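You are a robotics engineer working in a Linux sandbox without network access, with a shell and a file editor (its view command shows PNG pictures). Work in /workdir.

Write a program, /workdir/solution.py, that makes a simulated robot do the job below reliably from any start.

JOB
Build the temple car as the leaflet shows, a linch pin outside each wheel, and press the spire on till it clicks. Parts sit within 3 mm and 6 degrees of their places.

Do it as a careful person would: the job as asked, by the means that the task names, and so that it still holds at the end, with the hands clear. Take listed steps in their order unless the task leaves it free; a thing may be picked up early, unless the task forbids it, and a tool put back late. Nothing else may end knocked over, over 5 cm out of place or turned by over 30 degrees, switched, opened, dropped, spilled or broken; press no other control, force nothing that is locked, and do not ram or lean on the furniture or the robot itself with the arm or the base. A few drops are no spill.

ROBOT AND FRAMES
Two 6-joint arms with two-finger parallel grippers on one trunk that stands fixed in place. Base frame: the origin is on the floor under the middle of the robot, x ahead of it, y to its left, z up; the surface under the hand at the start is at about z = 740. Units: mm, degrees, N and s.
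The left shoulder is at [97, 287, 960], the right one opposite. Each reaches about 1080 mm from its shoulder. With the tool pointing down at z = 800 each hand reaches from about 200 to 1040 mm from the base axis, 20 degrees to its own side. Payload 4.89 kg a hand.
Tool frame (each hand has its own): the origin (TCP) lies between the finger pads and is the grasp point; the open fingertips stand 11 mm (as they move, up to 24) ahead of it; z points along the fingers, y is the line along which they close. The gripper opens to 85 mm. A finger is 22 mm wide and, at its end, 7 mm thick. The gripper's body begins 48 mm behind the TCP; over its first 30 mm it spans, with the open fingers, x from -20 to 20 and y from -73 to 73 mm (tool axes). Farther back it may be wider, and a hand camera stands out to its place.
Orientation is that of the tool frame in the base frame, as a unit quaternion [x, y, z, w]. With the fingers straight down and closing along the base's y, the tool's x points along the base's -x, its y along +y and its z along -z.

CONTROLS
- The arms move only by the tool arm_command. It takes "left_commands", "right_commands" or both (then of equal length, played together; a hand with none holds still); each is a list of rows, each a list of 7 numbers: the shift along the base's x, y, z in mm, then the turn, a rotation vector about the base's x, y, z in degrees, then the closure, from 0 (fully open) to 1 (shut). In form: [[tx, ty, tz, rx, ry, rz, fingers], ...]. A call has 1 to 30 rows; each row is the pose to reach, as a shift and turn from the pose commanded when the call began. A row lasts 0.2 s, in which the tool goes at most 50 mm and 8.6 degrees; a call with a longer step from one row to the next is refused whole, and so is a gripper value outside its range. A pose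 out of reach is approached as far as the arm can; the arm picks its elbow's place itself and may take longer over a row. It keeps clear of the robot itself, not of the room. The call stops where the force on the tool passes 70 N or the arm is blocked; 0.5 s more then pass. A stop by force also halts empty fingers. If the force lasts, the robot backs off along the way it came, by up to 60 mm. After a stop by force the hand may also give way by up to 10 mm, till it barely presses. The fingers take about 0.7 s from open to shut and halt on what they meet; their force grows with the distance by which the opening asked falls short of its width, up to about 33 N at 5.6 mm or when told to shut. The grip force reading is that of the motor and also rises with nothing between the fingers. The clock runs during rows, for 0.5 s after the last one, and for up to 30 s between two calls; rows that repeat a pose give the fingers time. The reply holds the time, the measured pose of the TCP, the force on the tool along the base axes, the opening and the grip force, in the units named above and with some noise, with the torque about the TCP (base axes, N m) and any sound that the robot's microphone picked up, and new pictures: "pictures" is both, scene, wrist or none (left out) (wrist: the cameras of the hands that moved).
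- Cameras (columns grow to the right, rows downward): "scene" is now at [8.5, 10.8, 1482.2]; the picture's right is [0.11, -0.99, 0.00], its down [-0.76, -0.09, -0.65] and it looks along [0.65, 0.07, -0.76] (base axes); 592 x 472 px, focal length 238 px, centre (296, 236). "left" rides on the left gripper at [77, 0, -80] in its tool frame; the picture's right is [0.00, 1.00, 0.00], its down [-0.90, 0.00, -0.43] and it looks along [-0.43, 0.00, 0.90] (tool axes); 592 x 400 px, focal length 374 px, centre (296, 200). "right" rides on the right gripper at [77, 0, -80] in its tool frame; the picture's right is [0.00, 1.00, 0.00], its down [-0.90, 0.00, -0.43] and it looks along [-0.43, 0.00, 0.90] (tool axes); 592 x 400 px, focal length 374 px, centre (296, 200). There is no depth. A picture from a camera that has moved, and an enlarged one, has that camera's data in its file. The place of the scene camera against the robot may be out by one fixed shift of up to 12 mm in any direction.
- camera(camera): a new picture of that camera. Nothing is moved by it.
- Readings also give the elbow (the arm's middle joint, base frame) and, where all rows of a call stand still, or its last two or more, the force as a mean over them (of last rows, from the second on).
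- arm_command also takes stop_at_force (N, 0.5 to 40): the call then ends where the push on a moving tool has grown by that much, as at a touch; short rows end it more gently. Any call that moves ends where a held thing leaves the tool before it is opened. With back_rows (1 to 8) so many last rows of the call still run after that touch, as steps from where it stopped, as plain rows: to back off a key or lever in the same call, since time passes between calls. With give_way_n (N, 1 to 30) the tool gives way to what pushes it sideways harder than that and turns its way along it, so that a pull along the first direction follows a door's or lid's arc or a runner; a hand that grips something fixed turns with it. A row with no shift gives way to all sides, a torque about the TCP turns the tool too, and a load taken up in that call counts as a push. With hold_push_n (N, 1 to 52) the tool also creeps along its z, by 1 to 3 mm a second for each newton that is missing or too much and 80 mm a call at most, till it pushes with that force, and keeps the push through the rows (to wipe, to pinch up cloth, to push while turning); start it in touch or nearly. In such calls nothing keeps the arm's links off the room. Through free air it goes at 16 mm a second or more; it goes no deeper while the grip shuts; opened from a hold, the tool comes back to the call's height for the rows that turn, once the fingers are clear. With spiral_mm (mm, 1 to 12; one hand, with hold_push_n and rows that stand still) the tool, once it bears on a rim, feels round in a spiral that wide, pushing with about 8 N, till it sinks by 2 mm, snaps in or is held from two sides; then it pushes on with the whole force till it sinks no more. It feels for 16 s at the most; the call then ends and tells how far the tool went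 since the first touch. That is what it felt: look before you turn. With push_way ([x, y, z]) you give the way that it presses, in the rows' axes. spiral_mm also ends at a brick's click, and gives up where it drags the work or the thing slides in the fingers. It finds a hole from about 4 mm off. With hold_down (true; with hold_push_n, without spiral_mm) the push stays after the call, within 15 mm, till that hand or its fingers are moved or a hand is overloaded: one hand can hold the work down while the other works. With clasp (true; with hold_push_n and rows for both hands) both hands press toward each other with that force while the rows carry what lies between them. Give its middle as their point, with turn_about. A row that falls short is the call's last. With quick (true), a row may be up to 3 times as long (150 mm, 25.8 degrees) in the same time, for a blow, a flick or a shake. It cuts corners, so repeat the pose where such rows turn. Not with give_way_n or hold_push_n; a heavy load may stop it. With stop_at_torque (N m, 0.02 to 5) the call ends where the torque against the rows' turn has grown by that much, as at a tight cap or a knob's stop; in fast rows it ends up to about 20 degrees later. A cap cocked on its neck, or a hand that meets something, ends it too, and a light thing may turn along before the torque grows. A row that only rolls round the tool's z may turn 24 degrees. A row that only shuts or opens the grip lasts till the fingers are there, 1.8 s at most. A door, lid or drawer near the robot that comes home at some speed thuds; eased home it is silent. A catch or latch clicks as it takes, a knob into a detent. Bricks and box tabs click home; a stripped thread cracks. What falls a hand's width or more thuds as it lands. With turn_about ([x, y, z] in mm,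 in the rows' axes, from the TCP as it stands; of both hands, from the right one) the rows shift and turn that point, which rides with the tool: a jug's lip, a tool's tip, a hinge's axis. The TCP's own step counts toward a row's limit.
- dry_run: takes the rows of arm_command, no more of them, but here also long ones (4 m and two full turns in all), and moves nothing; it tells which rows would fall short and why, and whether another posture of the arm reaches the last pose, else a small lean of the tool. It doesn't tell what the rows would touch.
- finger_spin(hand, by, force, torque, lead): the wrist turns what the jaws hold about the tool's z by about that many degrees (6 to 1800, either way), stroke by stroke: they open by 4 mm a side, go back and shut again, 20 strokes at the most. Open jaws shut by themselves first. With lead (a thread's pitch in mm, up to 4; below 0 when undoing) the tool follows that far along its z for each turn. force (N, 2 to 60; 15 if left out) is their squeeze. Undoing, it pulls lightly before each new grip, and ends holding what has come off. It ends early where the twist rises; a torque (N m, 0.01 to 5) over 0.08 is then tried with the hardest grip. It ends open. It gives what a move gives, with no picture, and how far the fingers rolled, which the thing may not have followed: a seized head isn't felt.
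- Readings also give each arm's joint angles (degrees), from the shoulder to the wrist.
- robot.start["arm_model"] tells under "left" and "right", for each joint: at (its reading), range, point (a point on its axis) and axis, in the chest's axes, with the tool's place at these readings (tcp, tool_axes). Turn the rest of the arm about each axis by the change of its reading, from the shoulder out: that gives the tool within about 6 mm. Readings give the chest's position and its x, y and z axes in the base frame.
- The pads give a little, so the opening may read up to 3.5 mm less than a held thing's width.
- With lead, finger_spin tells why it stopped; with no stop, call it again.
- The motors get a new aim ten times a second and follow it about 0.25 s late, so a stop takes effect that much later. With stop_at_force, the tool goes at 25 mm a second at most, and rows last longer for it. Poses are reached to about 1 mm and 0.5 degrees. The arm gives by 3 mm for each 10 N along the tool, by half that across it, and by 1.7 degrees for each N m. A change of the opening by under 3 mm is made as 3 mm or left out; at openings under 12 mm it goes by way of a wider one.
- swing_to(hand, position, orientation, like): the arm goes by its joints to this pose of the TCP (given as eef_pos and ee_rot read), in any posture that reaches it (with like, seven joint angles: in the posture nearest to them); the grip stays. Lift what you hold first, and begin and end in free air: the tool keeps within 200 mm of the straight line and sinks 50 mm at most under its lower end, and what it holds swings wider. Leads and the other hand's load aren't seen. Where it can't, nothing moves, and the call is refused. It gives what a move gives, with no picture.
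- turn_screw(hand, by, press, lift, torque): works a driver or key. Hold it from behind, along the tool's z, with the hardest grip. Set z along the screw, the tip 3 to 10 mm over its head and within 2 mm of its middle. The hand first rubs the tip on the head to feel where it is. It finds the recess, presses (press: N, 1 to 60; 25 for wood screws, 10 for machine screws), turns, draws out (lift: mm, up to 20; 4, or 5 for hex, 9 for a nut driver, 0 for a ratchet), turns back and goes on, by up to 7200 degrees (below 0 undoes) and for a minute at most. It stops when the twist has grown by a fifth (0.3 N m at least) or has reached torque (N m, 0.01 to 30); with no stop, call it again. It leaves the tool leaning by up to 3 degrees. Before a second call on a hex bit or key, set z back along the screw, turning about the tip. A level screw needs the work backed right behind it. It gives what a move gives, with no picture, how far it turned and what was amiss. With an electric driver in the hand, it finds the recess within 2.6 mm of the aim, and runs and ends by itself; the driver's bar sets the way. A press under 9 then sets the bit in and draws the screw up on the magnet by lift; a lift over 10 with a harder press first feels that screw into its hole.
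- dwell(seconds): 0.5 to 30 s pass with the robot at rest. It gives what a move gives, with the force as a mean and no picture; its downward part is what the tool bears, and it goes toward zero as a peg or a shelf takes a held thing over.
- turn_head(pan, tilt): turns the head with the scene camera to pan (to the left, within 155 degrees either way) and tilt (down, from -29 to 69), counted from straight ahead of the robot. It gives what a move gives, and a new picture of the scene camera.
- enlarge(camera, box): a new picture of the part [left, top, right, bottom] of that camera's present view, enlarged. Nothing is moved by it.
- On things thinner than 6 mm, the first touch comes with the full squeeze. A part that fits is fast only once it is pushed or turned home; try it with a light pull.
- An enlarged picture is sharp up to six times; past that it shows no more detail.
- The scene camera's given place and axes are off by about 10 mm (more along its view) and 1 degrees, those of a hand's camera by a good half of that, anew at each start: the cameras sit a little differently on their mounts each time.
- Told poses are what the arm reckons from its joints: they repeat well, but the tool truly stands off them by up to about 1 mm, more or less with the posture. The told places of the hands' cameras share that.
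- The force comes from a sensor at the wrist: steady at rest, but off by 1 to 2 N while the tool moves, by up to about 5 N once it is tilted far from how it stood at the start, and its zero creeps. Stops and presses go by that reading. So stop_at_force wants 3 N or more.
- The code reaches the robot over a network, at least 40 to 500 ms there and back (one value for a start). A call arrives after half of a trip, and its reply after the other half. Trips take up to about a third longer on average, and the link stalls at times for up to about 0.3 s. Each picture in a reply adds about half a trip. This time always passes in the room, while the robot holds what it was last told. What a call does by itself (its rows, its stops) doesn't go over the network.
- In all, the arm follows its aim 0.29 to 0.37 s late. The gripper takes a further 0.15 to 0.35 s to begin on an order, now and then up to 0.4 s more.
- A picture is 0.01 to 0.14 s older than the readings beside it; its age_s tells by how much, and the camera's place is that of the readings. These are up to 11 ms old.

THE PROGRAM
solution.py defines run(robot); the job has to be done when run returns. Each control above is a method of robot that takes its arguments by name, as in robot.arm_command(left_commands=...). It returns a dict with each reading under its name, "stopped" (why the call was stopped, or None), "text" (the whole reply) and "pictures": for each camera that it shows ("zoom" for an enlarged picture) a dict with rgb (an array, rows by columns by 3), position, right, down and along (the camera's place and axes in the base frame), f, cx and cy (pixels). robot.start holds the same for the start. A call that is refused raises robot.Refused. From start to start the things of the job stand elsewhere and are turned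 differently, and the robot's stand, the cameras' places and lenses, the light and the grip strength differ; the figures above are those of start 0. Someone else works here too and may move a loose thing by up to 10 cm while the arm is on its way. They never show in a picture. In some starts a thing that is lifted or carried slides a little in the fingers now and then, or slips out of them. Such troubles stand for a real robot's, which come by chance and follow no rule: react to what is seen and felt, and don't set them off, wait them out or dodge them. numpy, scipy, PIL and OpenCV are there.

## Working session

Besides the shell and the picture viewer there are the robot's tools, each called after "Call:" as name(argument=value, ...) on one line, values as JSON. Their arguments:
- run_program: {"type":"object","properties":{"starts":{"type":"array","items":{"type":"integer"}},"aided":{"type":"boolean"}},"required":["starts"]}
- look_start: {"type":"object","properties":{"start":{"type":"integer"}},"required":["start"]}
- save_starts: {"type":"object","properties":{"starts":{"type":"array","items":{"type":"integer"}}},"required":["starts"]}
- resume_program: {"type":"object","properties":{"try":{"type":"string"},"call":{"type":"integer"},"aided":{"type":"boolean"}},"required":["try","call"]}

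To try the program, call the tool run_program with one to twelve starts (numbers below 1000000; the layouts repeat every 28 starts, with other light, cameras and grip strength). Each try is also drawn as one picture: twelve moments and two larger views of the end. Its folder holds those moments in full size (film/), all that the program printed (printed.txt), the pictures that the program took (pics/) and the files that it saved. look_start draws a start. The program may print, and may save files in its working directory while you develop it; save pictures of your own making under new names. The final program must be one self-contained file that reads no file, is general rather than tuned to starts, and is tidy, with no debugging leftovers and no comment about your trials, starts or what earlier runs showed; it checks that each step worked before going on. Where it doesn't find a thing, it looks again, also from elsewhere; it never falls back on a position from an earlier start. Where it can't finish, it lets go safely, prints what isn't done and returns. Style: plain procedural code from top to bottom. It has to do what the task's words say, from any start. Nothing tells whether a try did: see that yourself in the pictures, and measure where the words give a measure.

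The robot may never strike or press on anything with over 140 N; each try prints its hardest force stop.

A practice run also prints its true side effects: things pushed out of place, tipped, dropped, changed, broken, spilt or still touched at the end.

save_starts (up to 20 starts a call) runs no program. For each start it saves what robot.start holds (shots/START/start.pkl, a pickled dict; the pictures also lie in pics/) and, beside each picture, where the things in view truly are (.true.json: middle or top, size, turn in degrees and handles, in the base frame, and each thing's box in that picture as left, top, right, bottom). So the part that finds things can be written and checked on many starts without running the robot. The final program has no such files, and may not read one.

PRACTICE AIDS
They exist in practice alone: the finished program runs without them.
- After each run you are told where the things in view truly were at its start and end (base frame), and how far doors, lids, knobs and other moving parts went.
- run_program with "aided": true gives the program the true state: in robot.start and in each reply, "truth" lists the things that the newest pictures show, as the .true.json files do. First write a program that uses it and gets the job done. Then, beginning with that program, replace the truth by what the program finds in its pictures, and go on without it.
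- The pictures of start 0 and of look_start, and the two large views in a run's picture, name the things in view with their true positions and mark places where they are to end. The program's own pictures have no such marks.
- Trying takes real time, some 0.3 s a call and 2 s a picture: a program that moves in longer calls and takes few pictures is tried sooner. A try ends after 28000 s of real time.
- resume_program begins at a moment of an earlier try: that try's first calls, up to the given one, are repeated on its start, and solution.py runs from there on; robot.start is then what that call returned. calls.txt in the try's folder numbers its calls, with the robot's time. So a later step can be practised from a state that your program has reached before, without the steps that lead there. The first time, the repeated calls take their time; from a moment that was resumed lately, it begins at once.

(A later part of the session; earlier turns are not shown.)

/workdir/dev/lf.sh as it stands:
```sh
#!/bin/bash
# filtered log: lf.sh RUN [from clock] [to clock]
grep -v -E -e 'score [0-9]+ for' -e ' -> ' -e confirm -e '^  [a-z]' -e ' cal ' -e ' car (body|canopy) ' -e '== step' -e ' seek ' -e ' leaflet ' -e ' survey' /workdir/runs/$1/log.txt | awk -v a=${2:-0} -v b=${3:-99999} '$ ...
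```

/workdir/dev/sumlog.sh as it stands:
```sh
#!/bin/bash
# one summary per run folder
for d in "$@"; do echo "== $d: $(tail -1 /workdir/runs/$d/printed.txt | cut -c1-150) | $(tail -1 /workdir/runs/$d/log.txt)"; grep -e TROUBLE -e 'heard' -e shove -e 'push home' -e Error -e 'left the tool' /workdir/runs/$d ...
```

Call:
run_program(starts=[28,29,30,31,32,33,34,35,38,39,40,41], aided=true)

```text
start 28: the program ran to its end; ended at 1188 s after 490 calls; force stops 0; side effects: none; picture: runs/018_start28/film.png
truly, at the start (base frame, mm): car body middle [580.0, 43.0, 779.0], turned -176.0 degrees; car wheel middle [802.0, 184.0, 768.0], turned -12.0 degrees; linch pin middle [761.0, 5.0, 746.0], turned 79.0 degrees; car pillar middle [530.0, 280.0, 787.0], turned -90.0 degrees; car wheel middle [524.0, 353.0, 768.0], turned 70.0 degrees; linch pin middle [690.0, 182.0, 746.0], turned 90.0 degrees; car pillar middle [590.0, 280.0, 787.0], turned -90.0 degrees; car wheel middle [713.0, -99.0, 768.0], turned 6.0 degrees; linch pin middle [737.0, 74.0, 746.0], turned -85.0 degrees; car pillar middle [530.0, -280.0, 787.0], turned -90.0 degrees; car wheel middle [683.0, -389.0, 768.0], turned -53.0 degrees; linch pin middle [768.0, -247.0, 746.0], turned -3.0 degrees; car pillar middle [590.0, -280.0, 787.0], turned -90.0 degrees; little brass urn middle [663.0, -175.0, 765.0], turned 16.0 degrees; car canopy middle [832.0, 407.0, 795.0], turned -59.0 degrees; green roof tier middle [806.0, -343.0, 752.0], turned 169.0 degrees
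truly, at the end (base frame, mm): car body middle [638.0, 43.0, 779.0], turned -176.0 degrees; car wheel middle [579.0, 85.0, 771.0], turned 4.0 degrees; linch pin middle [566.0, -8.0, 777.0], turned 79.0 degrees; car pillar middle [672.0, 14.0, 853.0], turned -116.0 degrees; car wheel middle [586.0, -7.0, 771.0], turned 4.0 degrees; linch pin middle [711.0, 95.0, 777.0], turned -100.0 degrees; car pillar middle [605.0, 73.0, 853.0], turned -101.0 degrees; car wheel middle [698.0, 2.0, 771.0], turned -176.0 degrees; car pillar middle [610.0, 10.0, 853.0], turned -71.0 degrees; car wheel middle [692.0, 93.0, 771.0], turned -176.0 degrees; linch pin middle [717.0, 3.0, 777.0], turned -100.0 degrees; car pillar middle [667.0, 77.0, 853.0], turned -70.0 degrees; little brass urn middle [638.0, 43.0, 831.0], turned 35.0 degrees; car canopy middle [640.0, 43.0, 943.0], turned -86.0 degrees; green roof tier middle [641.0, 43.0, 927.0], turned -156.0 degrees; red roof tier middle [640.0, 43.0, 951.0], turned -114.0 degrees
The temple car is built and its spire has clicked.

start 29: the program ran to its end; ended at 969 s after 421 calls; force stops 0; side effects: none; picture: runs/018_start29/film.png
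truly, at the start (base frame, mm): car body middle [669.0, 11.0, 779.0], turned -92.0 degrees; car wheel middle [656.0, 377.0, 768.0], turned -11.0 degrees; linch pin middle [631.0, -108.0, 746.0], turned 111.0 degrees; car pillar middle [530.0, 280.0, 787.0], turned -90.0 degrees; car wheel middle [696.0, 188.0, 768.0], turned -80.0 degrees; linch pin middle [493.0, 135.0, 746.0], turned -72.0 degrees; car pillar middle [590.0, 280.0, 787.0], turned -90.0 degrees; car wheel middle [539.0, -131.0, 768.0], turned -118.0 degrees; linch pin middle [650.0, -284.0, 746.0], turned -43.0 degrees; car pillar middle [530.0, -280.0, 787.0], turned -90.0 degrees; car wheel middle [489.0, 55.0, 768.0], turned 13.0 degrees; linch pin middle [824.0, 4.0, 746.0], turned -28.0 degrees; car pillar middle [590.0, -280.0, 787.0], turned -90.0 degrees; little brass urn middle [818.0, 171.0, 765.0], turned -13.0 degrees; car canopy middle [802.0, 410.0, 795.0], turned -88.0 degrees; green roof tier middle [611.0, -427.0, 752.0], turned -105.0 degrees
truly, at the end (base frame, mm): car body middle [669.0, 11.0, 779.0], turned -92.0 degrees; car wheel middle [624.0, 70.0, 771.0], turned -92.0 degrees; car wheel middle [713.0, -46.0, 771.0], turned -92.0 degrees; linch pin middle [712.0, -66.0, 777.0], turned 85.0 degrees; car pillar middle [638.0, 43.0, 853.0], turned -122.0 degrees; car wheel middle [716.0, 66.0, 771.0], turned -92.0 degrees; linch pin middle [620.0, -63.0, 777.0], turned -167.0 degrees; car wheel middle [621.0, -43.0, 771.0], turned 88.0 degrees; car pillar middle [636.0, -18.0, 853.0], turned -77.0 degrees; little brass urn middle [669.0, 11.0, 831.0], turned -30.0 degrees; car canopy middle [669.0, 11.0, 943.0], turned -92.0 degrees; green roof tier middle [669.0,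 11.0, 927.0], turned -62.0 degrees; red roof tier middle [669.0, 11.0, 951.0], turned -64.0 degrees; yellow roof tier middle [668.0, 11.0, 975.0], turned -21.0 degrees; brass spire middle [669.0, 11.0, 1010.0], turned -46.0 degrees
Setback: stopped in row 6 (right hand): the held thing left the tool; the commanded pose is now the measured one
The temple car is built and its spire has clicked.

start 30: the program ran to its end; ended at 1079 s after 471 calls; force stops 0; side effects: none; picture: runs/018_start30/film.png
truly, at the start (base frame, mm): car body middle [735.0, 12.0, 779.0], turned -19.0 degrees; car wheel middle [750.0, 167.0, 769.0], turned 11.0 degrees; linch pin middle [567.0, 42.0, 746.0], turned 58.0 degrees; car pillar middle [630.0, 280.0, 787.0], turned -90.0 degrees; car wheel middle [903.0, 153.0, 768.0], turned 142.0 degrees; linch pin middle [779.0, 433.0, 746.0], turned -47.0 degrees; car pillar middle [690.0, 280.0, 787.0], turned -90.0 degrees; car wheel middle [810.0, -182.0, 768.0], turned -91.0 degrees; car pillar middle [630.0, -280.0, 787.0], turned -90.0 degrees; car wheel middle [636.0, -233.0, 768.0], turned 103.0 degrees; linch pin middle [758.0, -284.0, 746.0], turned -67.0 degrees; car pillar middle [690.0, -280.0, 787.0], turned -90.0 degrees; little brass urn middle [808.0, 171.0, 765.0], turned 95.0 degrees; car canopy middle [812.0, 305.0, 795.0], turned 127.0 degrees; green roof tier middle [878.0, -301.0, 752.0], turned 174.0 degrees; red roof tier middle [676.0, 405.0, 752.0], turned 112.0 degrees
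truly, at the end (base frame, mm): car body middle [773.0, -27.0, 779.0], turned -42.0 degrees; car wheel middle [784.0, -99.0, 771.0], turned 138.0 degrees; car pillar middle [771.0, 16.0, 853.0], turned -102.0 degrees; car wheel middle [762.0, 45.0, 771.0], turned 138.0 degrees; car pillar middle [729.0, -30.0, 853.0], turned -117.0 degrees; car wheel middle [846.0, -31.0, 771.0], turned -42.0 degrees; linch pin middle [861.0, -44.0, 777.0], turned 33.0 degrees; car pillar middle [776.0, -71.0, 853.0], turned -72.0 degrees; car wheel middle [700.0, -24.0, 771.0], turned 138.0 degrees; car canopy middle [774.0, -28.0, 943.0], turned 138.0 degrees; green roof tier middle [774.0, -28.0, 927.0], turned -171.0 degrees; red roof tier middle [774.0, -28.0, 951.0], turned 86.0 degrees; yellow roof tier middle [774.0, -28.0, 975.0], turned 101.0 degrees; brass spire middle [774.0, -28.0, 1010.0], turned 47.0 degrees
Setback: stopped in row 7 (right hand): the held thing left the tool; the commanded pose is now the measured one
The temple car is built and its spire has clicked.

start 31: the program ran to its end; ended at 1220 s after 478 calls; force stops 0; side effects: none; picture: runs/018_start31/film.png
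truly, at the start (base frame, mm): car body middle [673.0, 74.0, 779.0], turned 179.0 degrees; car wheel middle [525.0, 390.0, 768.0], turned -105.0 degrees; linch pin middle [729.0, -45.0, 746.0], turned 160.0 degrees; car pillar middle [530.0, 330.0, 787.0], turned -90.0 degrees; car wheel middle [790.0, 188.0, 768.0], turned -87.0 degrees; linch pin middle [540.0, 142.0, 746.0], turned -148.0 degrees; car pillar middle [590.0, 330.0, 787.0], turned -90.0 degrees; car wheel middle [770.0, -222.0, 768.0], turned -76.0 degrees; linch pin middle [676.0, -157.0, 746.0], turned -1.0 degrees; car pillar middle [530.0, -230.0, 787.0], turned -90.0 degrees; car wheel middle [674.0, -397.0, 768.0], turned 9.0 degrees; linch pin middle [634.0, -92.0, 746.0], turned -69.0 degrees; car pillar middle [590.0, -230.0, 787.0], turned -90.0 degrees; little brass urn middle [724.0, 245.0, 766.0], turned 48.0 degrees; car canopy middle [880.0, 424.0, 795.0], turned 7.0 degrees; green roof tier middle [803.0, -327.0, 752.0], turned 48.0 degrees
truly, at the end (base frame, mm): car body middle [652.0, 75.0, 779.0], turned 179.0 degrees; car wheel middle [708.0, 27.0, 771.0], turned 179.0 degrees; linch pin middle [575.0, 31.0, 777.0], turned 90.0 degrees; car pillar middle [621.0, 107.0, 853.0], turned -121.0 degrees; car wheel middle [594.0, 30.0, 771.0], turned 179.0 degrees; linch pin middle [727.0, 28.0, 777.0], turned 166.0 degrees; car pillar middle [682.0, 44.0, 853.0], turned -121.0 degrees; car wheel middle [596.0, 122.0, 771.0], turned -1.0 degrees; linch pin middle [577.0, 123.0, 777.0], turned 89.0 degrees; car pillar middle [620.0, 44.0, 853.0], turned -61.0 degrees; little brass urn middle [652.0, 75.0, 831.0], turned 31.0 degrees; car canopy middle [653.0, 74.0, 943.0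], turned -1.0 degrees; green roof tier middle [653.0, 74.0, 927.0], turned 77.0 degrees; red roof tier middle [653.0, 74.0, 951.0], turned -84.0 degrees; yellow roof tier middle [653.0, 74.0, 975.0], turned 109.0 degrees; brass spire middle [653.0, 74.0, 1010.0], turned -46.0 degrees
Setback: the fingers met something on the way to the pin
Setback: the fingers met something on the way to the pin
Setback: the fingers met something on the way to the pin
The temple car is built and its spire has clicked.

start 32: the program ran to its end; ended at 980 s after 435 calls; force stops 0; side effects: none; picture: runs/018_start32/film.png
truly, at the start (base frame, mm): car body middle [633.0, 36.0, 779.0], turned -7.0 degrees; car wheel middle [532.0, 301.0, 768.0], turned -62.0 degrees; linch pin middle [503.0, 9.0, 746.0], turned -125.0 degrees; car pillar middle [530.0, 230.0, 787.0], turned -90.0 degrees; car wheel middle [780.0, -54.0, 768.0], turned -133.0 degrees; linch pin middle [747.0, 226.0, 746.0], turned 69.0 degrees; car pillar middle [590.0, 230.0, 787.0], turned -90.0 degrees; car wheel middle [695.0, -362.0, 768.0], turned -101.0 degrees; linch pin middle [619.0, -421.0, 746.0], turned 52.0 degrees; car pillar middle [530.0, -330.0, 787.0], turned -90.0 degrees; car wheel middle [660.0, -171.0, 768.0], turned 161.0 degrees; linch pin middle [544.0, -92.0, 746.0], turned 14.0 degrees; car pillar middle [590.0, -330.0, 787.0], turned -90.0 degrees; little brass urn middle [491.0, -57.0, 765.0], turned 32.0 degrees; car canopy middle [662.0, 375.0, 795.0], turned -34.0 degrees; green roof tier middle [869.0, -353.0, 752.0], turned -75.0 degrees
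truly, at the end (base frame, mm): car body middle [653.0, -3.0, 779.0], turned -7.0 degrees; car wheel middle [591.0, -42.0, 771.0], turned -7.0 degrees; linch pin middle [723.0, -58.0, 777.0], turned -96.0 degrees; car wheel middle [704.0, -56.0, 771.0], turned -7.0 degrees; car pillar middle [626.0, 31.0, 853.0], turned -112.0 degrees; car wheel middle [603.0, 49.0, 771.0], turned -7.0 degrees; linch pin middle [584.0, 52.0, 777.0], turned 82.0 degrees; car pillar middle [618.0, -30.0, 853.0], turned -97.0 degrees; car wheel middle [715.0, 36.0, 771.0], turned -7.0 degrees; linch pin middle [734.0, 34.0, 777.0], turned -82.0 degrees; car pillar middle [688.0, 24.0, 853.0], turned -67.0 degrees; little brass urn middle [653.0, -3.0, 831.0], turned 25.0 degrees; car canopy middle [654.0, -3.0, 943.0], turned -97.0 degrees; green roof tier middle [654.0, -2.0, 927.0], turned -53.0 degrees; red roof tier middle [655.0, -3.0, 951.0], turned 52.0 degrees; yellow roof tier middle [655.0, -2.0, 975.0], turned 69.0 degrees
The temple car is built and its spire has clicked.

start 33: the program ran to its end; ended at 1663 s after 600 calls; force stops 0; side effects: none; picture: runs/018_start33/film.png
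truly, at the start (base frame, mm): car body middle [735.0, -25.0, 779.0], turned 10.0 degrees; car wheel middle [593.0, 168.0, 768.0], turned -35.0 degrees; linch pin middle [814.0, 227.0, 746.0], turned -92.0 degrees; car pillar middle [630.0, 230.0, 787.0], turned -90.0 degrees; car wheel middle [891.0, 217.0, 768.0], turned 21.0 degrees; linch pin middle [712.0, 285.0, 746.0], turned 47.0 degrees; car pillar middle [690.0, 230.0, 787.0], turned -90.0 degrees; car wheel middle [641.0, -208.0, 768.0], turned 106.0 degrees; linch pin middle [666.0, -385.0, 746.0], turned 119.0 degrees; car pillar middle [630.0, -330.0, 787.0], turned -90.0 degrees; car wheel middle [917.0, -487.0, 768.0], turned 58.0 degrees; linch pin middle [918.0, -391.0, 746.0], turned -163.0 degrees; car pillar middle [690.0, -330.0, 787.0], turned -90.0 degrees; little brass urn middle [598.0, -42.0, 765.0], turned 83.0 degrees; car canopy middle [925.0, 316.0, 795.0], turned 86.0 degrees; green roof tier middle [788.0, -352.0, 752.0], turned 136.0 degrees
truly, at the end (base frame, mm): car body middle [729.0, -70.0, 779.0], turned -2.0 degrees; car pillar middle [697.0, -100.0, 853.0], turned -122.0 degrees; car wheel middle [787.0, -26.0, 771.0], turned 178.0 degrees; car wheel middle [674.0, -22.0, 771.0], turned 178.0 degrees; car wheel middle [671.0, -114.0, 771.0], turned 176.0 degrees; linch pin middle [655.0, -21.0, 777.0], turned -133.0 degrees; car pillar middle [699.0, -37.0, 853.0], turned -87.0 degrees; little brass urn middle [728.0, -70.0, 831.0], turned 66.0 degrees; car canopy middle [730.0, -70.0, 943.0], turned 88.0 degrees; green roof tier middle [731.0, -70.0, 927.0], turned 164.0 degrees; red roof tier middle [730.0, -70.0, 951.0], turned -123.0 degrees; yellow roof tier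 middle [730.0, -70.0, 975.0], turned -166.0 degrees; brass spire middle [730.0, -70.0, 1010.0], turned 43.0 degrees
Setback: the fingers shut to 0 mm on the pin
Setback: stopped in row 5 (right hand): the held thing left the tool; the commanded pose is now the measured one
Setback: stopped in row 13 (right hand): the held thing left the tool; the commanded pose is now the measured one
Setback: the pin cannot be got at where it lies
Setback: stopped in row 6 (right hand): the held thing left the tool; the commanded pose is now the measured one
Setback: the pin has slipped out of the fingers
The temple car is built and its spire has clicked.

start 34: the program ran to its end; ended at 1119 s after 489 calls; force stops 0; side effects: none; picture: runs/018_start34/film.png
truly, at the start (base frame, mm): car body middle [841.0, -94.0, 779.0], turned 13.0 degrees; car wheel middle [691.0, -140.0, 768.0], turned -127.0 degrees; linch pin middle [836.0, 47.0, 746.0], turned -152.0 degrees; car pillar middle [680.0, 180.0, 787.0], turned -90.0 degrees; car wheel middle [726.0, 96.0, 769.0], turned -58.0 degrees; car pillar middle [740.0, 180.0, 787.0], turned -90.0 degrees; car wheel middle [696.0, -606.0, 768.0], turned 122.0 degrees; linch pin middle [827.0, -334.0, 746.0], turned 117.0 degrees; car pillar middle [680.0, -380.0, 787.0], turned -90.0 degrees; car wheel middle [1007.0, -79.0, 768.0], turned -3.0 degrees; linch pin middle [809.0, -487.0, 746.0], turned -103.0 degrees; car pillar middle [740.0, -380.0, 787.0], turned -90.0 degrees; little brass urn middle [652.0, -42.0, 765.0], turned 113.0 degrees; car canopy middle [932.0, 225.0, 795.0], turned -95.0 degrees; green roof tier middle [960.0, -436.0, 752.0], turned -115.0 degrees; red roof tier middle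 [799.0, 321.0, 752.0], turned 90.0 degrees
truly, at the end (base frame, mm): car body middle [782.0, -133.0, 779.0], turned -11.0 degrees; car pillar middle [745.0, -158.0, 853.0], turned -116.0 degrees; car wheel middle [717.0, -168.0, 771.0], turned -11.0 degrees; car wheel middle [735.0, -77.0, 771.0], turned 169.0 degrees; car pillar middle [757.0, -97.0, 853.0], turned -71.0 degrees; car wheel middle [846.0, -99.0, 771.0], turned 169.0 degrees; linch pin middle [716.0, -74.0, 777.0], turned -100.0 degrees; little brass urn middle [781.0, -133.0, 831.0], turned 102.0 degrees; car canopy middle [782.0, -134.0, 943.0], turned -11.0 degrees; green roof tier middle [783.0, -134.0, 927.0], turned -98.0 degrees; red roof tier middle [782.0, -134.0, 951.0], turned -71.0 degrees; yellow roof tier middle [783.0, -133.0, 975.0], turned -142.0 degrees; brass spire middle [782.0, -134.0, 1010.0], turned 54.0 degrees
The temple car is built and its spire has clicked.

start 35: the program ran to its end; ended at 1061 s after 462 calls; force stops 0; side effects: none; picture: runs/018_start35/film.png
truly, at the start (base frame, mm): car body middle [702.0, -5.0, 779.0], turned 90.0 degrees; car wheel middle [487.0, -179.0, 768.0], turned -147.0 degrees; linch pin middle [633.0, 229.0, 746.0], turned 13.0 degrees; car pillar middle [530.0, 180.0, 787.0], turned -90.0 degrees; car wheel middle [827.0, 336.0, 768.0], turned 97.0 degrees; linch pin middle [589.0, 33.0, 746.0], turned -123.0 degrees; car pillar middle [590.0, 180.0, 787.0], turned -90.0 degrees; car wheel middle [534.0, -29.0, 768.0], turned -30.0 degrees; linch pin middle [746.0, -176.0, 746.0], turned 111.0 degrees; car pillar middle [530.0, -380.0, 787.0], turned -90.0 degrees; car wheel middle [610.0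, -192.0, 768.0], turned -53.0 degrees; linch pin middle [704.0, -347.0, 746.0], turned 63.0 degrees; car pillar middle [590.0, -380.0, 787.0], turned -90.0 degrees; little brass urn middle [530.0, -248.0, 765.0], turned -21.0 degrees; car canopy middle [782.0, 214.0, 795.0], turned -30.0 degrees; green roof tier middle [532.0, -527.0, 752.0], turned 99.0 degrees
truly, at the end (base frame, mm): car body middle [662.0, -82.0, 779.0], turned 78.0 degrees; car wheel middle [605.0, -127.0, 771.0], turned -102.0 degrees; linch pin middle [723.0, -17.0, 777.0], turned 16.0 degrees; car pillar middle [639.0, -44.0, 853.0], turned -102.0 degrees; car wheel middle [629.0, -17.0, 771.0], turned 78.0 degrees; car pillar middle [685.0, -118.0, 853.0], turned -117.0 degrees; car wheel middle [718.0, -36.0, 771.0], turned -102.0 degrees; car pillar middle [699.0, -57.0, 853.0], turned -57.0 degrees; car wheel middle [695.0, -146.0, 771.0], turned 78.0 degrees; linch pin middle [632.0, 2.0, 777.0], turned 62.0 degrees; car pillar middle [625.0, -105.0, 853.0], turned -57.0 degrees; little brass urn middle [662.0, -81.0, 831.0], turned -3.0 degrees; car canopy middle [662.0, -82.0, 943.0], turned -12.0 degrees; green roof tier middle [662.0, -83.0, 927.0], turned 148.0 degrees; red roof tier middle [662.0, -82.0, 951.0], turned 161.0 degrees; yellow roof tier middle [662.0, -82.0, 975.0], turned 87.0 degrees
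Setback: stopped in row 5 (left hand): the held thing left the tool; the commanded pose is now the measured one
The temple car is built and its spire has clicked.

start 38: the program ran to its end; ended at 1073 s after 448 calls; force stops 0; side effects: none; picture: runs/018_start38/film.png
truly, at the start (base frame, mm): car body middle [710.0, -21.0, 779.0], turned 80.0 degrees; car wheel middle [629.0, 345.0, 768.0], turned -27.0 degrees; linch pin middle [722.0, 313.0, 746.0], turned 142.0 degrees; car pillar middle [530.0, 230.0, 787.0], turned -90.0 degrees; car wheel middle [861.0, 212.0, 768.0], turned -130.0 degrees; linch pin middle [786.0, 137.0, 746.0], turned 77.0 degrees; car pillar middle [590.0, 230.0, 787.0], turned -90.0 degrees; car wheel middle [670.0, -172.0, 768.0], turned 14.0 degrees; linch pin middle [921.0, -335.0, 746.0], turned -150.0 degrees; car pillar middle [530.0, -330.0, 787.0], turned -90.0 degrees; car wheel middle [540.0, -29.0, 768.0], turned -91.0 degrees; linch pin middle [529.0, -77.0, 746.0], turned 135.0 degrees; car pillar middle [590.0, -330.0, 787.0], turned -90.0 degrees; little brass urn middle [714.0, 123.0, 765.0], turned -51.0 degrees; car canopy middle [827.0, 344.0, 795.0], turned 37.0 degrees; green roof tier middle [788.0, -448.0, 752.0], turned -3.0 degrees
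truly, at the end (base frame, mm): car body middle [710.0, -21.0, 779.0], turned 80.0 degrees; car wheel middle [765.0, 28.0, 771.0], turned -100.0 degrees; linch pin middle [652.0, -88.0, 777.0], turned 171.0 degrees; car pillar middle [685.0, 15.0, 853.0], turned -115.0 degrees; car wheel middle [674.0, 42.0, 771.0], turned 80.0 degrees; car pillar middle [674.0, -47.0, 853.0], turned -115.0 degrees; car wheel middle [655.0, -69.0, 771.0], turned 80.0 degrees; linch pin middle [743.0, -104.0, 777.0], turned -85.0 degrees; car wheel middle [746.0, -84.0, 771.0], turned -100.0 degrees; little brass urn middle [711.0, -21.0, 831.0], turned -44.0 degrees; car canopy middle [710.0, -21.0, 943.0], turned -10.0 degrees; green roof tier middle [711.0, -21.0, 927.0], turned 35.0 degrees; red roof tier middle [710.0, -21.0, 951.0], turned -14.0 degrees; yellow roof tier middle [710.0, -21.0, 975.0], turned 158.0 degrees; brass spire middle [710.0, -21.0, 1010.0], turned -55.0 degrees
Setback: the spire cannot be got at where it lies
The temple car is built and its spire has clicked.

start 39: the program ran to its end; ended at 1090 s after 438 calls; force stops 0; side effects: none; picture: runs/018_start39/film.png
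truly, at the start (base frame, mm): car body middle [664.0, -62.0, 779.0], turned 93.0 degrees; car wheel middle [793.0, 62.0, 768.0], turned 23.0 degrees; linch pin middle [734.0, -204.0, 746.0], turned 84.0 degrees; car pillar middle [580.0, 230.0, 787.0], turned -90.0 degrees; car wheel middle [617.0, 99.0, 768.0], turned -34.0 degrees; linch pin middle [637.0, 379.0, 746.0], turned -105.0 degrees; car pillar middle [640.0, 230.0, 787.0], turned -90.0 degrees; car wheel middle [770.0, -381.0, 768.0], turned -135.0 degrees; linch pin middle [590.0, -402.0, 746.0], turned -12.0 degrees; car pillar middle [580.0, -330.0, 787.0], turned -90.0 degrees; car wheel middle [644.0, -239.0, 769.0], turned 86.0 degrees; linch pin middle [805.0, -6.0, 746.0], turned 178.0 degrees; car pillar middle [640.0, -330.0, 787.0], turned -90.0 degrees; little brass urn middle [702.0, 76.0, 765.0], turned 159.0 degrees; car canopy middle [836.0, 306.0, 795.0], turned -14.0 degrees; green roof tier middle [743.0, -506.0, 752.0], turned -73.0 degrees
truly, at the end (base frame, mm): car body middle [664.0, -62.0, 779.0], turned 93.0 degrees; car wheel middle [621.0, -121.0, 771.0], turned 93.0 degrees; linch pin middle [714.0, -136.0, 777.0], turned -89.0 degrees; car pillar middle [635.0, -95.0, 853.0], turned -103.0 degrees; car wheel middle [615.0, -8.0, 771.0], turned -87.0 degrees; linch pin middle [614.0, 11.0, 777.0], turned -8.0 degrees; car pillar middle [631.0, -33.0, 853.0], turned -102.0 degrees; car wheel middle [713.0, -116.0, 771.0], turned -87.0 degrees; linch pin middle [622.0, -140.0, 777.0], turned -176.0 degrees; car wheel middle [707.0, -3.0, 771.0], turned -87.0 degrees; linch pin middle [707.0, 16.0, 777.0], turned 18.0 degrees; car pillar middle [693.0, -29.0, 853.0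], turned -72.0 degrees; little brass urn middle [664.0, -62.0, 831.0], turned 163.0 degrees; car canopy middle [664.0, -63.0, 943.0], turned -86.0 degrees; green roof tier middle [664.0, -64.0, 927.0], turned -41.0 degrees; red roof tier middle [664.0, -64.0, 951.0], turned -11.0 degrees
Setback: stopped in row 9 (left hand): the held thing left the tool; the commanded pose is now the measured one
The temple car is built and its spire has clicked.

start 40: the program ran to its end; ended at 1112 s after 459 calls; force stops 0; side effects: none; picture: runs/018_start40/film.png
truly, at the start (base frame, mm): car body middle [706.0, -109.0, 779.0], turned -85.0 degrees; car wheel middle [603.0, 27.0, 768.0], turned -80.0 degrees; linch pin middle [784.0, 89.0, 746.0], turned 37.0 degrees; car pillar middle [530.0, 180.0, 787.0], turned -90.0 degrees; car wheel middle [737.0, 27.0, 768.0], turned 94.0 degrees; linch pin middle [539.0, 21.0, 746.0], turned 32.0 degrees; car pillar middle [590.0, 180.0, 787.0], turned -90.0 degrees; car wheel middle [644.0, -327.0, 768.0], turned 85.0 degrees; linch pin middle [764.0, -245.0, 746.0], turned -176.0 degrees; car pillar middle [530.0, -380.0, 787.0], turned -90.0 degrees; car wheel middle [533.0, -231.0, 768.0], turned -81.0 degrees; linch pin middle [584.0, -455.0, 746.0], turned 81.0 degrees; car pillar middle [590.0, -380.0, 787.0], turned -90.0 degrees; little brass urn middle [540.0, -171.0, 765.0], turned -6.0 degrees; car canopy middle [705.0, 283.0, 795.0], turned 175.0 degrees; green roof tier middle [779.0, -408.0, 752.0], turned 85.0 degrees
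truly, at the end (base frame, mm): car body middle [666.0, -130.0, 779.0], turned -86.0 degrees; car wheel middle [616.0, -77.0, 771.0], turned -86.0 degrees; car pillar middle [633.0, -101.0, 853.0], turned -101.0 degrees; car wheel middle [708.0, -70.0, 771.0], turned 94.0 degrees; linch pin middle [706.0, -51.0, 777.0], turned -174.0 degrees; car pillar middle [638.0, -163.0, 853.0], turned -116.0 degrees; linch pin middle [627.0, -209.0, 777.0], turned -161.0 degrees; car pillar middle [695.0, -96.0, 853.0], turned -56.0 degrees; car wheel middle [625.0, -190.0, 771.0], turned -86.0 degrees; linch pin middle [615.0, -57.0, 777.0], turned 100.0 degrees; little brass urn middle [666.0, -130.0, 831.0], turned -1.0 degrees; car canopy middle [666.0, -131.0, 943.0], turned -175.0 degrees; green roof tier middle [666.0, -131.0, 927.0], turned 125.0 degrees; red roof tier middle [666.0, -131.0, 951.0], turned -35.0 degrees; yellow roof tier middle [666.0, -130.0, 975.0], turned -159.0 degrees; brass spire middle [666.0, -131.0, 1010.0], turned -161.0 degrees
The temple car is built and its spire has clicked.

start 41: the program ran to its end; ended at 1054 s after 339 calls; force stops 0; side effects: none; picture: runs/018_start41/film.png
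truly, at the start (base frame, mm): car body middle [619.0, -16.0, 779.0], turned -92.0 degrees; car wheel middle [636.0, 177.0, 768.0], turned 167.0 degrees; linch pin middle [569.0, 431.0, 746.0], turned 120.0 degrees; car pillar middle [480.0, 280.0, 787.0], turned -90.0 degrees; car wheel middle [531.0, 157.0, 768.0], turned -100.0 degrees; linch pin middle [497.0, -20.0, 746.0], turned -158.0 degrees; car pillar middle [540.0, 280.0, 787.0], turned -90.0 degrees; car wheel middle [559.0, -344.0, 768.0], turned 106.0 degrees; linch pin middle [486.0, -96.0, 746.0], turned -28.0 degrees; car pillar middle [480.0, -280.0, 787.0], turned -90.0 degrees; car wheel middle [615.0, -469.0, 768.0], turned 61.0 degrees; linch pin middle [795.0, -402.0, 746.0], turned -31.0 degrees; car pillar middle [540.0, -280.0, 787.0], turned -90.0 degrees; little brass urn middle [664.0, 339.0, 765.0], turned -141.0 degrees; car canopy middle [838.0, 360.0, 795.0], turned 92.0 degrees; green roof tier middle [679.0, -328.0, 752.0], turned 152.0 degrees
truly, at the end (base frame, mm): 
Setback: stopped in row 16 (left hand): the held thing left the tool; the commanded pose is now the measured one
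Setback: stopped in row 7 (right hand): the held thing left the tool; the commanded pose is now the measured one
Setback: no pin is to be seen on the table
Setback: no pin is to be seen on the table
Setback: no pin is to be seen on the table
Setback: no pin is to be seen on the table
Setback: no pin is to be seen on the table
Setback: no pin is to be seen on the table
Setback: no pin is to be seen on the table
Setback: no pin is to be seen on the table
Not done: pin not mounted; urn not mounted; pillar not mounted; pillar not mounted; pillar not mounted; pillar not mounted; canopy not mounted; green tier not mounted; red tier not mounted; yellow tier not mounted; spire not mounted; spire not clicked
```

```bash
cd /workdir/dev; ./sumlog.sh 018_start41 018_start33 018_start31 018_start29 018_start30 018_start35 018_start39 018_start38; grep -h 'wheel stage' ../runs/018_*/log.txt | sed -e 's/  */ /g' | cut -c1-70 | head -60 | awk '{printf "%s | ", $0} NR%3==0 {print ""}'
```

```text
== 018_start41: Not done: pin not mounted; urn not mounted; pillar not mounted; pillar not mounted; pillar not mounted; pillar not mounted; canopy not mounted; green  | 1053.8 c339 v178 end 1717.76
 441.9 c173 v63    stop: stopped in row 16 (left hand): the held thing left the tool; the commanded pose is now the measured  {'le
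 446.8 c173 v63 TROUBLE stopped in row 16 (left hand): the held thing left the tool; the commanded pose is now the measured one 
 565.9 c224 v80    stop: stopped in row 7 (right hand): the held thing left the tool; the commanded pose is now the measured  {'ri
 565.9 c224 v80    heard: thud
 569.2 c224 v80 TROUBLE stopped in row 7 (right hand): the held thing left the tool; the commanded pose is now the measured one 
 662.7 c247 v101 TROUBLE no pin is to be seen on the table 
 716.2 c260 v112 TROUBLE no pin is to be seen on the table 
 771.7 c273 v123 TROUBLE no pin is to be seen on the table 
 829.4 c286 v134 TROUBLE no pin is to be seen on the table 
 882.5 c299 v145 TROUBLE no pin is to be seen on the table 
 938.9 c312 v156 TROUBLE no pin is to be seen on the table 
 995.3 c325 v167 TROUBLE no pin is to be seen on the table 
== 018_start33: The temple car is built and its spire has clicked. | 1662.4 c600 v196 end 2212.09
 403.6 c154 v55 TROUBLE the fingers shut to 0 mm on the pin 
 461.9 c175 v61    stop: stopped in row 5 (right hand): the held thing left the tool; the commanded pose is now the measured  {'ri
 464.9 c175 v61 TROUBLE stopped in row 5 (right hand): the held thing left the tool; the commanded pose is now the measured one 
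 789.9 c292 v98    stop: stopped in row 13 (right hand): the held thing left the tool; the commanded pose is now the measured {'ri
 793.8 c292 v98 TROUBLE stopped in row 13 (right hand): the held thing left the tool; the commanded pose is now the measured one 
 838.5 c297 v100 shove left pin [755.78  34.63 745.93] [-43.   0.   0.]
 894.4 c307 v102 shove left pin [739.09  31.93 745.93] [-43.   0.   0.]
 910.6 c314 v103 TROUBLE the pin cannot be got at where it lies 
1066.5 c365 v118    stop: stopped in row 6 (right hand): the held thing left the tool; the commanded pose is now the measured  {'r
1068.2 c365 v118 TROUBLE stopped in row 6 (right hand): the held thing left the tool; the commanded pose is now the measured one 
1108.0 c382 v124    stop: stopped in row 7 (right hand): the held thing left the tool; the commanded pose is now the measured  {'r
1110.4 c382 v124 TROUBLE the pin has slipped out of the fingers 
== 018_start31: The temple car is built and its spire has clicked. | 1219.8 c478 v161 end 1980.3
 150.8 c51 v23 TROUBLE the fingers met something on the way to the pin 
 162.1 c55 v24 TROUBLE the fingers met something on the way to the pin 
 173.2 c59 v25 TROUBLE the fingers met something on the way to the pin 
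 182.2 c62 v26 shove left pin [539.97 142.34 745.73] [43.  0.  0.]
1188.5 c468 v158    heard: snap
== 018_start29: The temple car is built and its spire has clicked. |  968.6 c421 v146 end 1577.14
 394.0 c161 v58    stop: stopped in row 6 (right hand): the held thing left the tool; the commanded pose is now the measured  {'ri
 395.5 c161 v58 TROUBLE stopped in row 6 (right hand): the held thing left the tool; the commanded pose is now the measured one 
 940.9 c412 v143    heard: snap
== 018_start30: The temple car is built and its spire has clicked. | 1078.9 c471 v161 end 1703.15
 848.3 c370 v128    stop: stopped in row 7 (right hand): the held thing left the tool; the commanded pose is now the measured  {'r
 850.0 c370 v128 TROUBLE stopped in row 7 (right hand): the held thing left the tool; the commanded pose is now the measured one 
1041.6 c459 v156    heard: snap
== 018_start35: The temple car is built and its spire has clicked. | 1061.3 c462 v157 end 1995.12
 609.8 c251 v85    stop: stopped in row 5 (left hand): the held thing left the tool; the commanded pose is now the measured o {'le
 611.2 c251 v85 TROUBLE stopped in row 5 (left hand): the held thing left the tool; the commanded pose is now the measured one 
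1023.5 c449 v152    heard: snap
== 018_start39: The temple car is built and its spire has clicked. | 1090.3 c438 v151 end 1679.55
 918.0 c368 v129    stop: stopped in row 9 (left hand): the held thing left the tool; the commanded pose is now the measured o {'l
 918.0 c368 v129    heard: thud
 921.4 c368 v129 TROUBLE stopped in row 9 (left hand): the held thing left the tool; the commanded pose is now the measured one 
1059.0 c428 v148    heard: snap
== 018_start38: The temple car is built and its spire has clicked. | 1072.5 c448 v154 end 2070.94
 956.5 c398 v139 TROUBLE the spire cannot be got at where it lies 
1044.3 c439 v151    heard: snap
 233.5 c96 v37 wheel stage False [-1. 0.05 0.7 ] |  270.1 c111 v42 wheel stage False [ 0.3 -0.59 0.14] |  312.0 c128 v47 wheel stage False [ 0.3 -0.63 0.45] | 
 355.3 c145 v52 wheel stage False [0.2 0.28 0.22] |  184.2 c73 v30 wheel stage False [-0.7 0.1 -0. ] |  217.1 c88 v35 wheel stage False [ 0.1 -0.09 0.3 ] | 
 254.3 c104 v40 wheel stage False [ 0.1 -0.93 0.77] |  284.9 c119 v45 wheel stage False [-0.9 -0.1 0.1] |  230.2 c96 v37 wheel stage False [ 0.5 -0.07 -0.07] | 
 265.3 c112 v42 wheel stage False [ 0.8 -0.11 0.77] |  303.4 c128 v47 wheel stage False [-0.5 -0.68 0.6 ] |  337.4 c143 v52 wheel stage False [-0.7 0.94 0.3 ] | 
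 301.5 c103 v39 wheel stage False [-0.6 -0.62 0.79] |  339.5 c118 v44 wheel stage False [ 0.5 -0.2 0.2] |  380.1 c135 v49 wheel stage False [-1. 0.39 0.71] | 
 419.5 c151 v54 wheel stage False [0.6 0.03 1.6 ] |  200.1 c83 v33 wheel stage False [0.3 0.14 0.28] |  230.6 c98 v38 wheel stage False [ 0. -0.36 0.35] | 
 264.8 c114 v43 wheel stage False [-0.3 -0.16 -0.32] |  298.5 c129 v48 wheel stage False [-1. 0.17 0.22] |  223.6 c83 v33 wheel stage False [ 0.1 0.71 -0.28] | 
 261.2 c98 v38 wheel stage False [-1.2 -0.6 0.19] |  304.4 c115 v43 wheel stage False [ 0.2 -0.49 0.41] |  346.6 c132 v48 wheel stage False [ 0. -0.46 1.61] | 
 360.6 c138 v50 wheel stage False [ 1.3 0.29 -0.41] |  202.1 c80 v32 wheel stage False [-0.7 0.37 0.18] |  231.8 c95 v37 wheel stage False [-0.4 1.22 0.04] | 
 264.0 c110 v42 wheel stage False [-0.1 -0.24 0.35] |  327.8 c140 v51 wheel stage False [ 0.5 -0.18 0.65] |  215.4 c84 v33 wheel stage False [0.5 0.66 0.68] | 
 253.4 c100 v38 wheel stage False [ 0. -0.29 0.57] |  288.4 c116 v43 wheel stage False [-0.1 0.1 0.02] |  321.6 c132 v48 wheel stage False [-0.3 -0.22 0.57] | 
 164.6 c59 v26 wheel stage False [ 0. -0.33 0.46] |  202.8 c75 v31 wheel stage False [-0.9 -0.02 0.1 ] |  233.5 c90 v36 wheel stage False [-0.9 -0.41 0.03] | 
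 299.1 c119 v45 wheel stage False [ 0.8 -0.18 0.13] |  196.1 c72 v30 wheel stage False [ 0.5 -0.1 -0.01] |  231.1 c87 v35 wheel stage False [0.2 0.12 0.29] | 
 270.8 c103 v40 wheel stage False [-0.3 0.13 0.69] |  306.9 c119 v45 wheel stage False [ 0. -1.25 0.94] |  182.6 c67 v28 wheel stage False [-1. -0.45 0.73] | 
 215.0 c82 v33 wheel stage False [-1.4 0.33 0.38] |  251.4 c98 v38 wheel stage True [-0.3 0.28 0.22] |  266.3 c104 v40 wheel stage False [0.3 0.03 0.9 ] | 
 297.1 c119 v45 wheel stage False [0.8 0.4 0.03] |  161.4 c59 v26 wheel stage False [ 0. -0.29 0.31] |  194.1 c74 v31 wheel stage False [ 1. -0.58 0.62] | 
 231.9 c90 v36 wheel stage False [-1. -0.41 0.39] |  265.7 c105 v41 wheel stage False [-0.2 -0.72 0.48] | 
```

```bash
cd /workdir/dev; W=230 ./lf.sh 018_start41 405 665 | head -70; cat x_trace.py | head -70
```

```text
 410.0 c159 v59 mount right pin 4 gap 3.01 yaw 88.02
 414.3 c161 v60 load right right pin share 0.7 43 moved [0.08 0.02 0.03] [ 0.01 0.48 -0. ] w 12.0
 418.4 c162 v60 insert pin (0, 0) out 0.17 at [-0.38 0.12] F [-0.3 -0.6 -0.3]
 422.6 c165 v61 seated pin 4 share 0.94 n 35 score 1.80 at [-0.61 0.28 -3.04] tilt 1.3
 432.8 c168 v62 pick left pin [569.1 431.6 746.2] give gap 40.0 open 15.8 yaw -151.16 slant 0.0
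 441.9 c172 v63 meeting left [625. 173. 815.] [ 0. 0.71 -0.71] [0. 0.71 0.71]
 441.9 c173 v63 stop: stopped in row 16 (left hand): the held thing left the tool; the commanded pose is now the measured {'left': [0.9, 1.5, -1.5]}
 446.8 c173 v63 TROUBLE stopped in row 16 (left hand): the held thing left the tool; the commanded pose is now the measured one 
 462.2 c181 v67 pick left pin [552.2 326.8 746.2] give gap 8.33 open 15.8 yaw 132.92 slant 0.0
 471.2 c185 v68 meeting left [625. 173. 815.] [ 0. 0.71 -0.71] [0. 0.71 0.71]
 481.7 c189 v70 load left right pin share 0.76 37 moved [0.83 0.4 0.17] [ 0. -0.65 0.14] w 4.8
 491.1 c194 v71 load right right pin share 0.98 54 moved [-0.49 0.01 -0.16] [-0.12 0.88 0.03] w 11.6
 505.2 c198 v72 mount right pin 6 gap 3.64 yaw -92.01
 509.6 c200 v73 load right right pin share 0.81 42 moved [ 0.14 -0.04 -0.27] [ 0.01 0.19 -0. ] w 11.6
 514.2 c201 v73 insert pin (0, 0) out 0.24 at [-0.18 -0.24] F [ 0.4 -0.6 -0.3]
 518.4 c204 v74 seated pin 6 share 0.94 n 34 score 1.81 at [ 0.46 0.4 -3.12] tilt 1.4
 518.4 c204 v74 move aside pin [497. -20. 746.] 2
 525.3 c206 v75 pick right pin [497.3 -20. 746.2] spare gap 9.1 open 46 yaw -157.52 slant 0.0
 535.6 c210 v76 load right right pin share 0.78 74 moved [-0.47 0.08 0.41] [-0.02 0.01 0.44] w 34.8
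 535.6 c210 v76 put down pin [ 550.09 -368.86 746.25]
 542.4 c212 v77 load right right pin share 0.89 74 moved [-0.26 -0.06 0.48] [ 0.02 0. -0.36] w 34.8
 556.9 c219 v79 pick right pin [ 535.6 -359.1 746.2] give gap 21.34 open 15.8 yaw 149.42 slant 0.0
 565.9 c223 v80 load right right pin share 0.86 58 moved [-0.79 -0.01 1.61] [ 0. -0.24 -0.32] w 4.4
 565.9 c223 v80 meeting right [635. 129. 817.] [-0.29 0.64 0.71] [-0.91 -0.42 0. ]
 565.9 c224 v80 stop: stopped in row 7 (right hand): the held thing left the tool; the commanded pose is now the measured {'right': [-0.3, 1.3, -0.2]}
 565.9 c224 v80 heard: thud
 569.2 c224 v80 TROUBLE stopped in row 7 (right hand): the held thing left the tool; the commanded pose is now the measured one 
 662.7 c247 v101 seated pin 5 None
 662.7 c247 v101 TROUBLE no pin is to be seen on the table 
import pickle, time, traceback, sys
np.set_printoptions(precision=2, suppress=True, linewidth=200)
_LOG = open('log.txt', 'w'); _VIEWS = open('views.pkl', 'wb'); _N = [0, 0]; _T0 = time.time()
def TRACE(*a):
    print('%6.1f c%d v%d' % (S.readings.get('clock', 0), _N[1], _N[0] - 1), *[round(x, 2) if isinstance(x, float) else x for x in a], file=_LOG, flush=True)
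def KEEP(hand, view):
    d = {k: v for k, v in vars(view).items() if k in ('told', 'T', 'f', 'c', 'balance', 'tool')}
    d.update(hand=hand, png=cv2.imencode('.webp', np.ascontiguousarray(view.rgb), [cv2.IMWRITE_WEBP_QUALITY, 101])[1], truth=S.readings.get('truth'), clock=S.readings['clock'], width=width_of(hand) if hand in HANDS else None,
             table=vars(S.table).copy(), caller=[f.name for f in traceback.extract_stack()[-6:-1]],
             things=[{k: v for k, v in vars(t).items() if k in ('name', 'T', 'state', 'hold', 'seat')} for t in S.things])
    pickle.dump(d, _VIEWS); _VIEWS.flush(); _N[0] += 1
class _Counted:
    def __init__(self, robot): self.robot = robot; self.start = robot.start; self.Refused = robot.Refused
    def __getattr__(self, name):
        def call(**k):
            _N[1] += 1
            r = getattr(self.robot, name)(**k)
            if r.get('stopped'): TRACE('   stop:', r['stopped'][:100], {h: r[h + '_ft_force'] for h in HANDS if h + '_commands' in k})
            if r.get('heard'): TRACE('   heard:', r['heard'])
            return r
        return call
```

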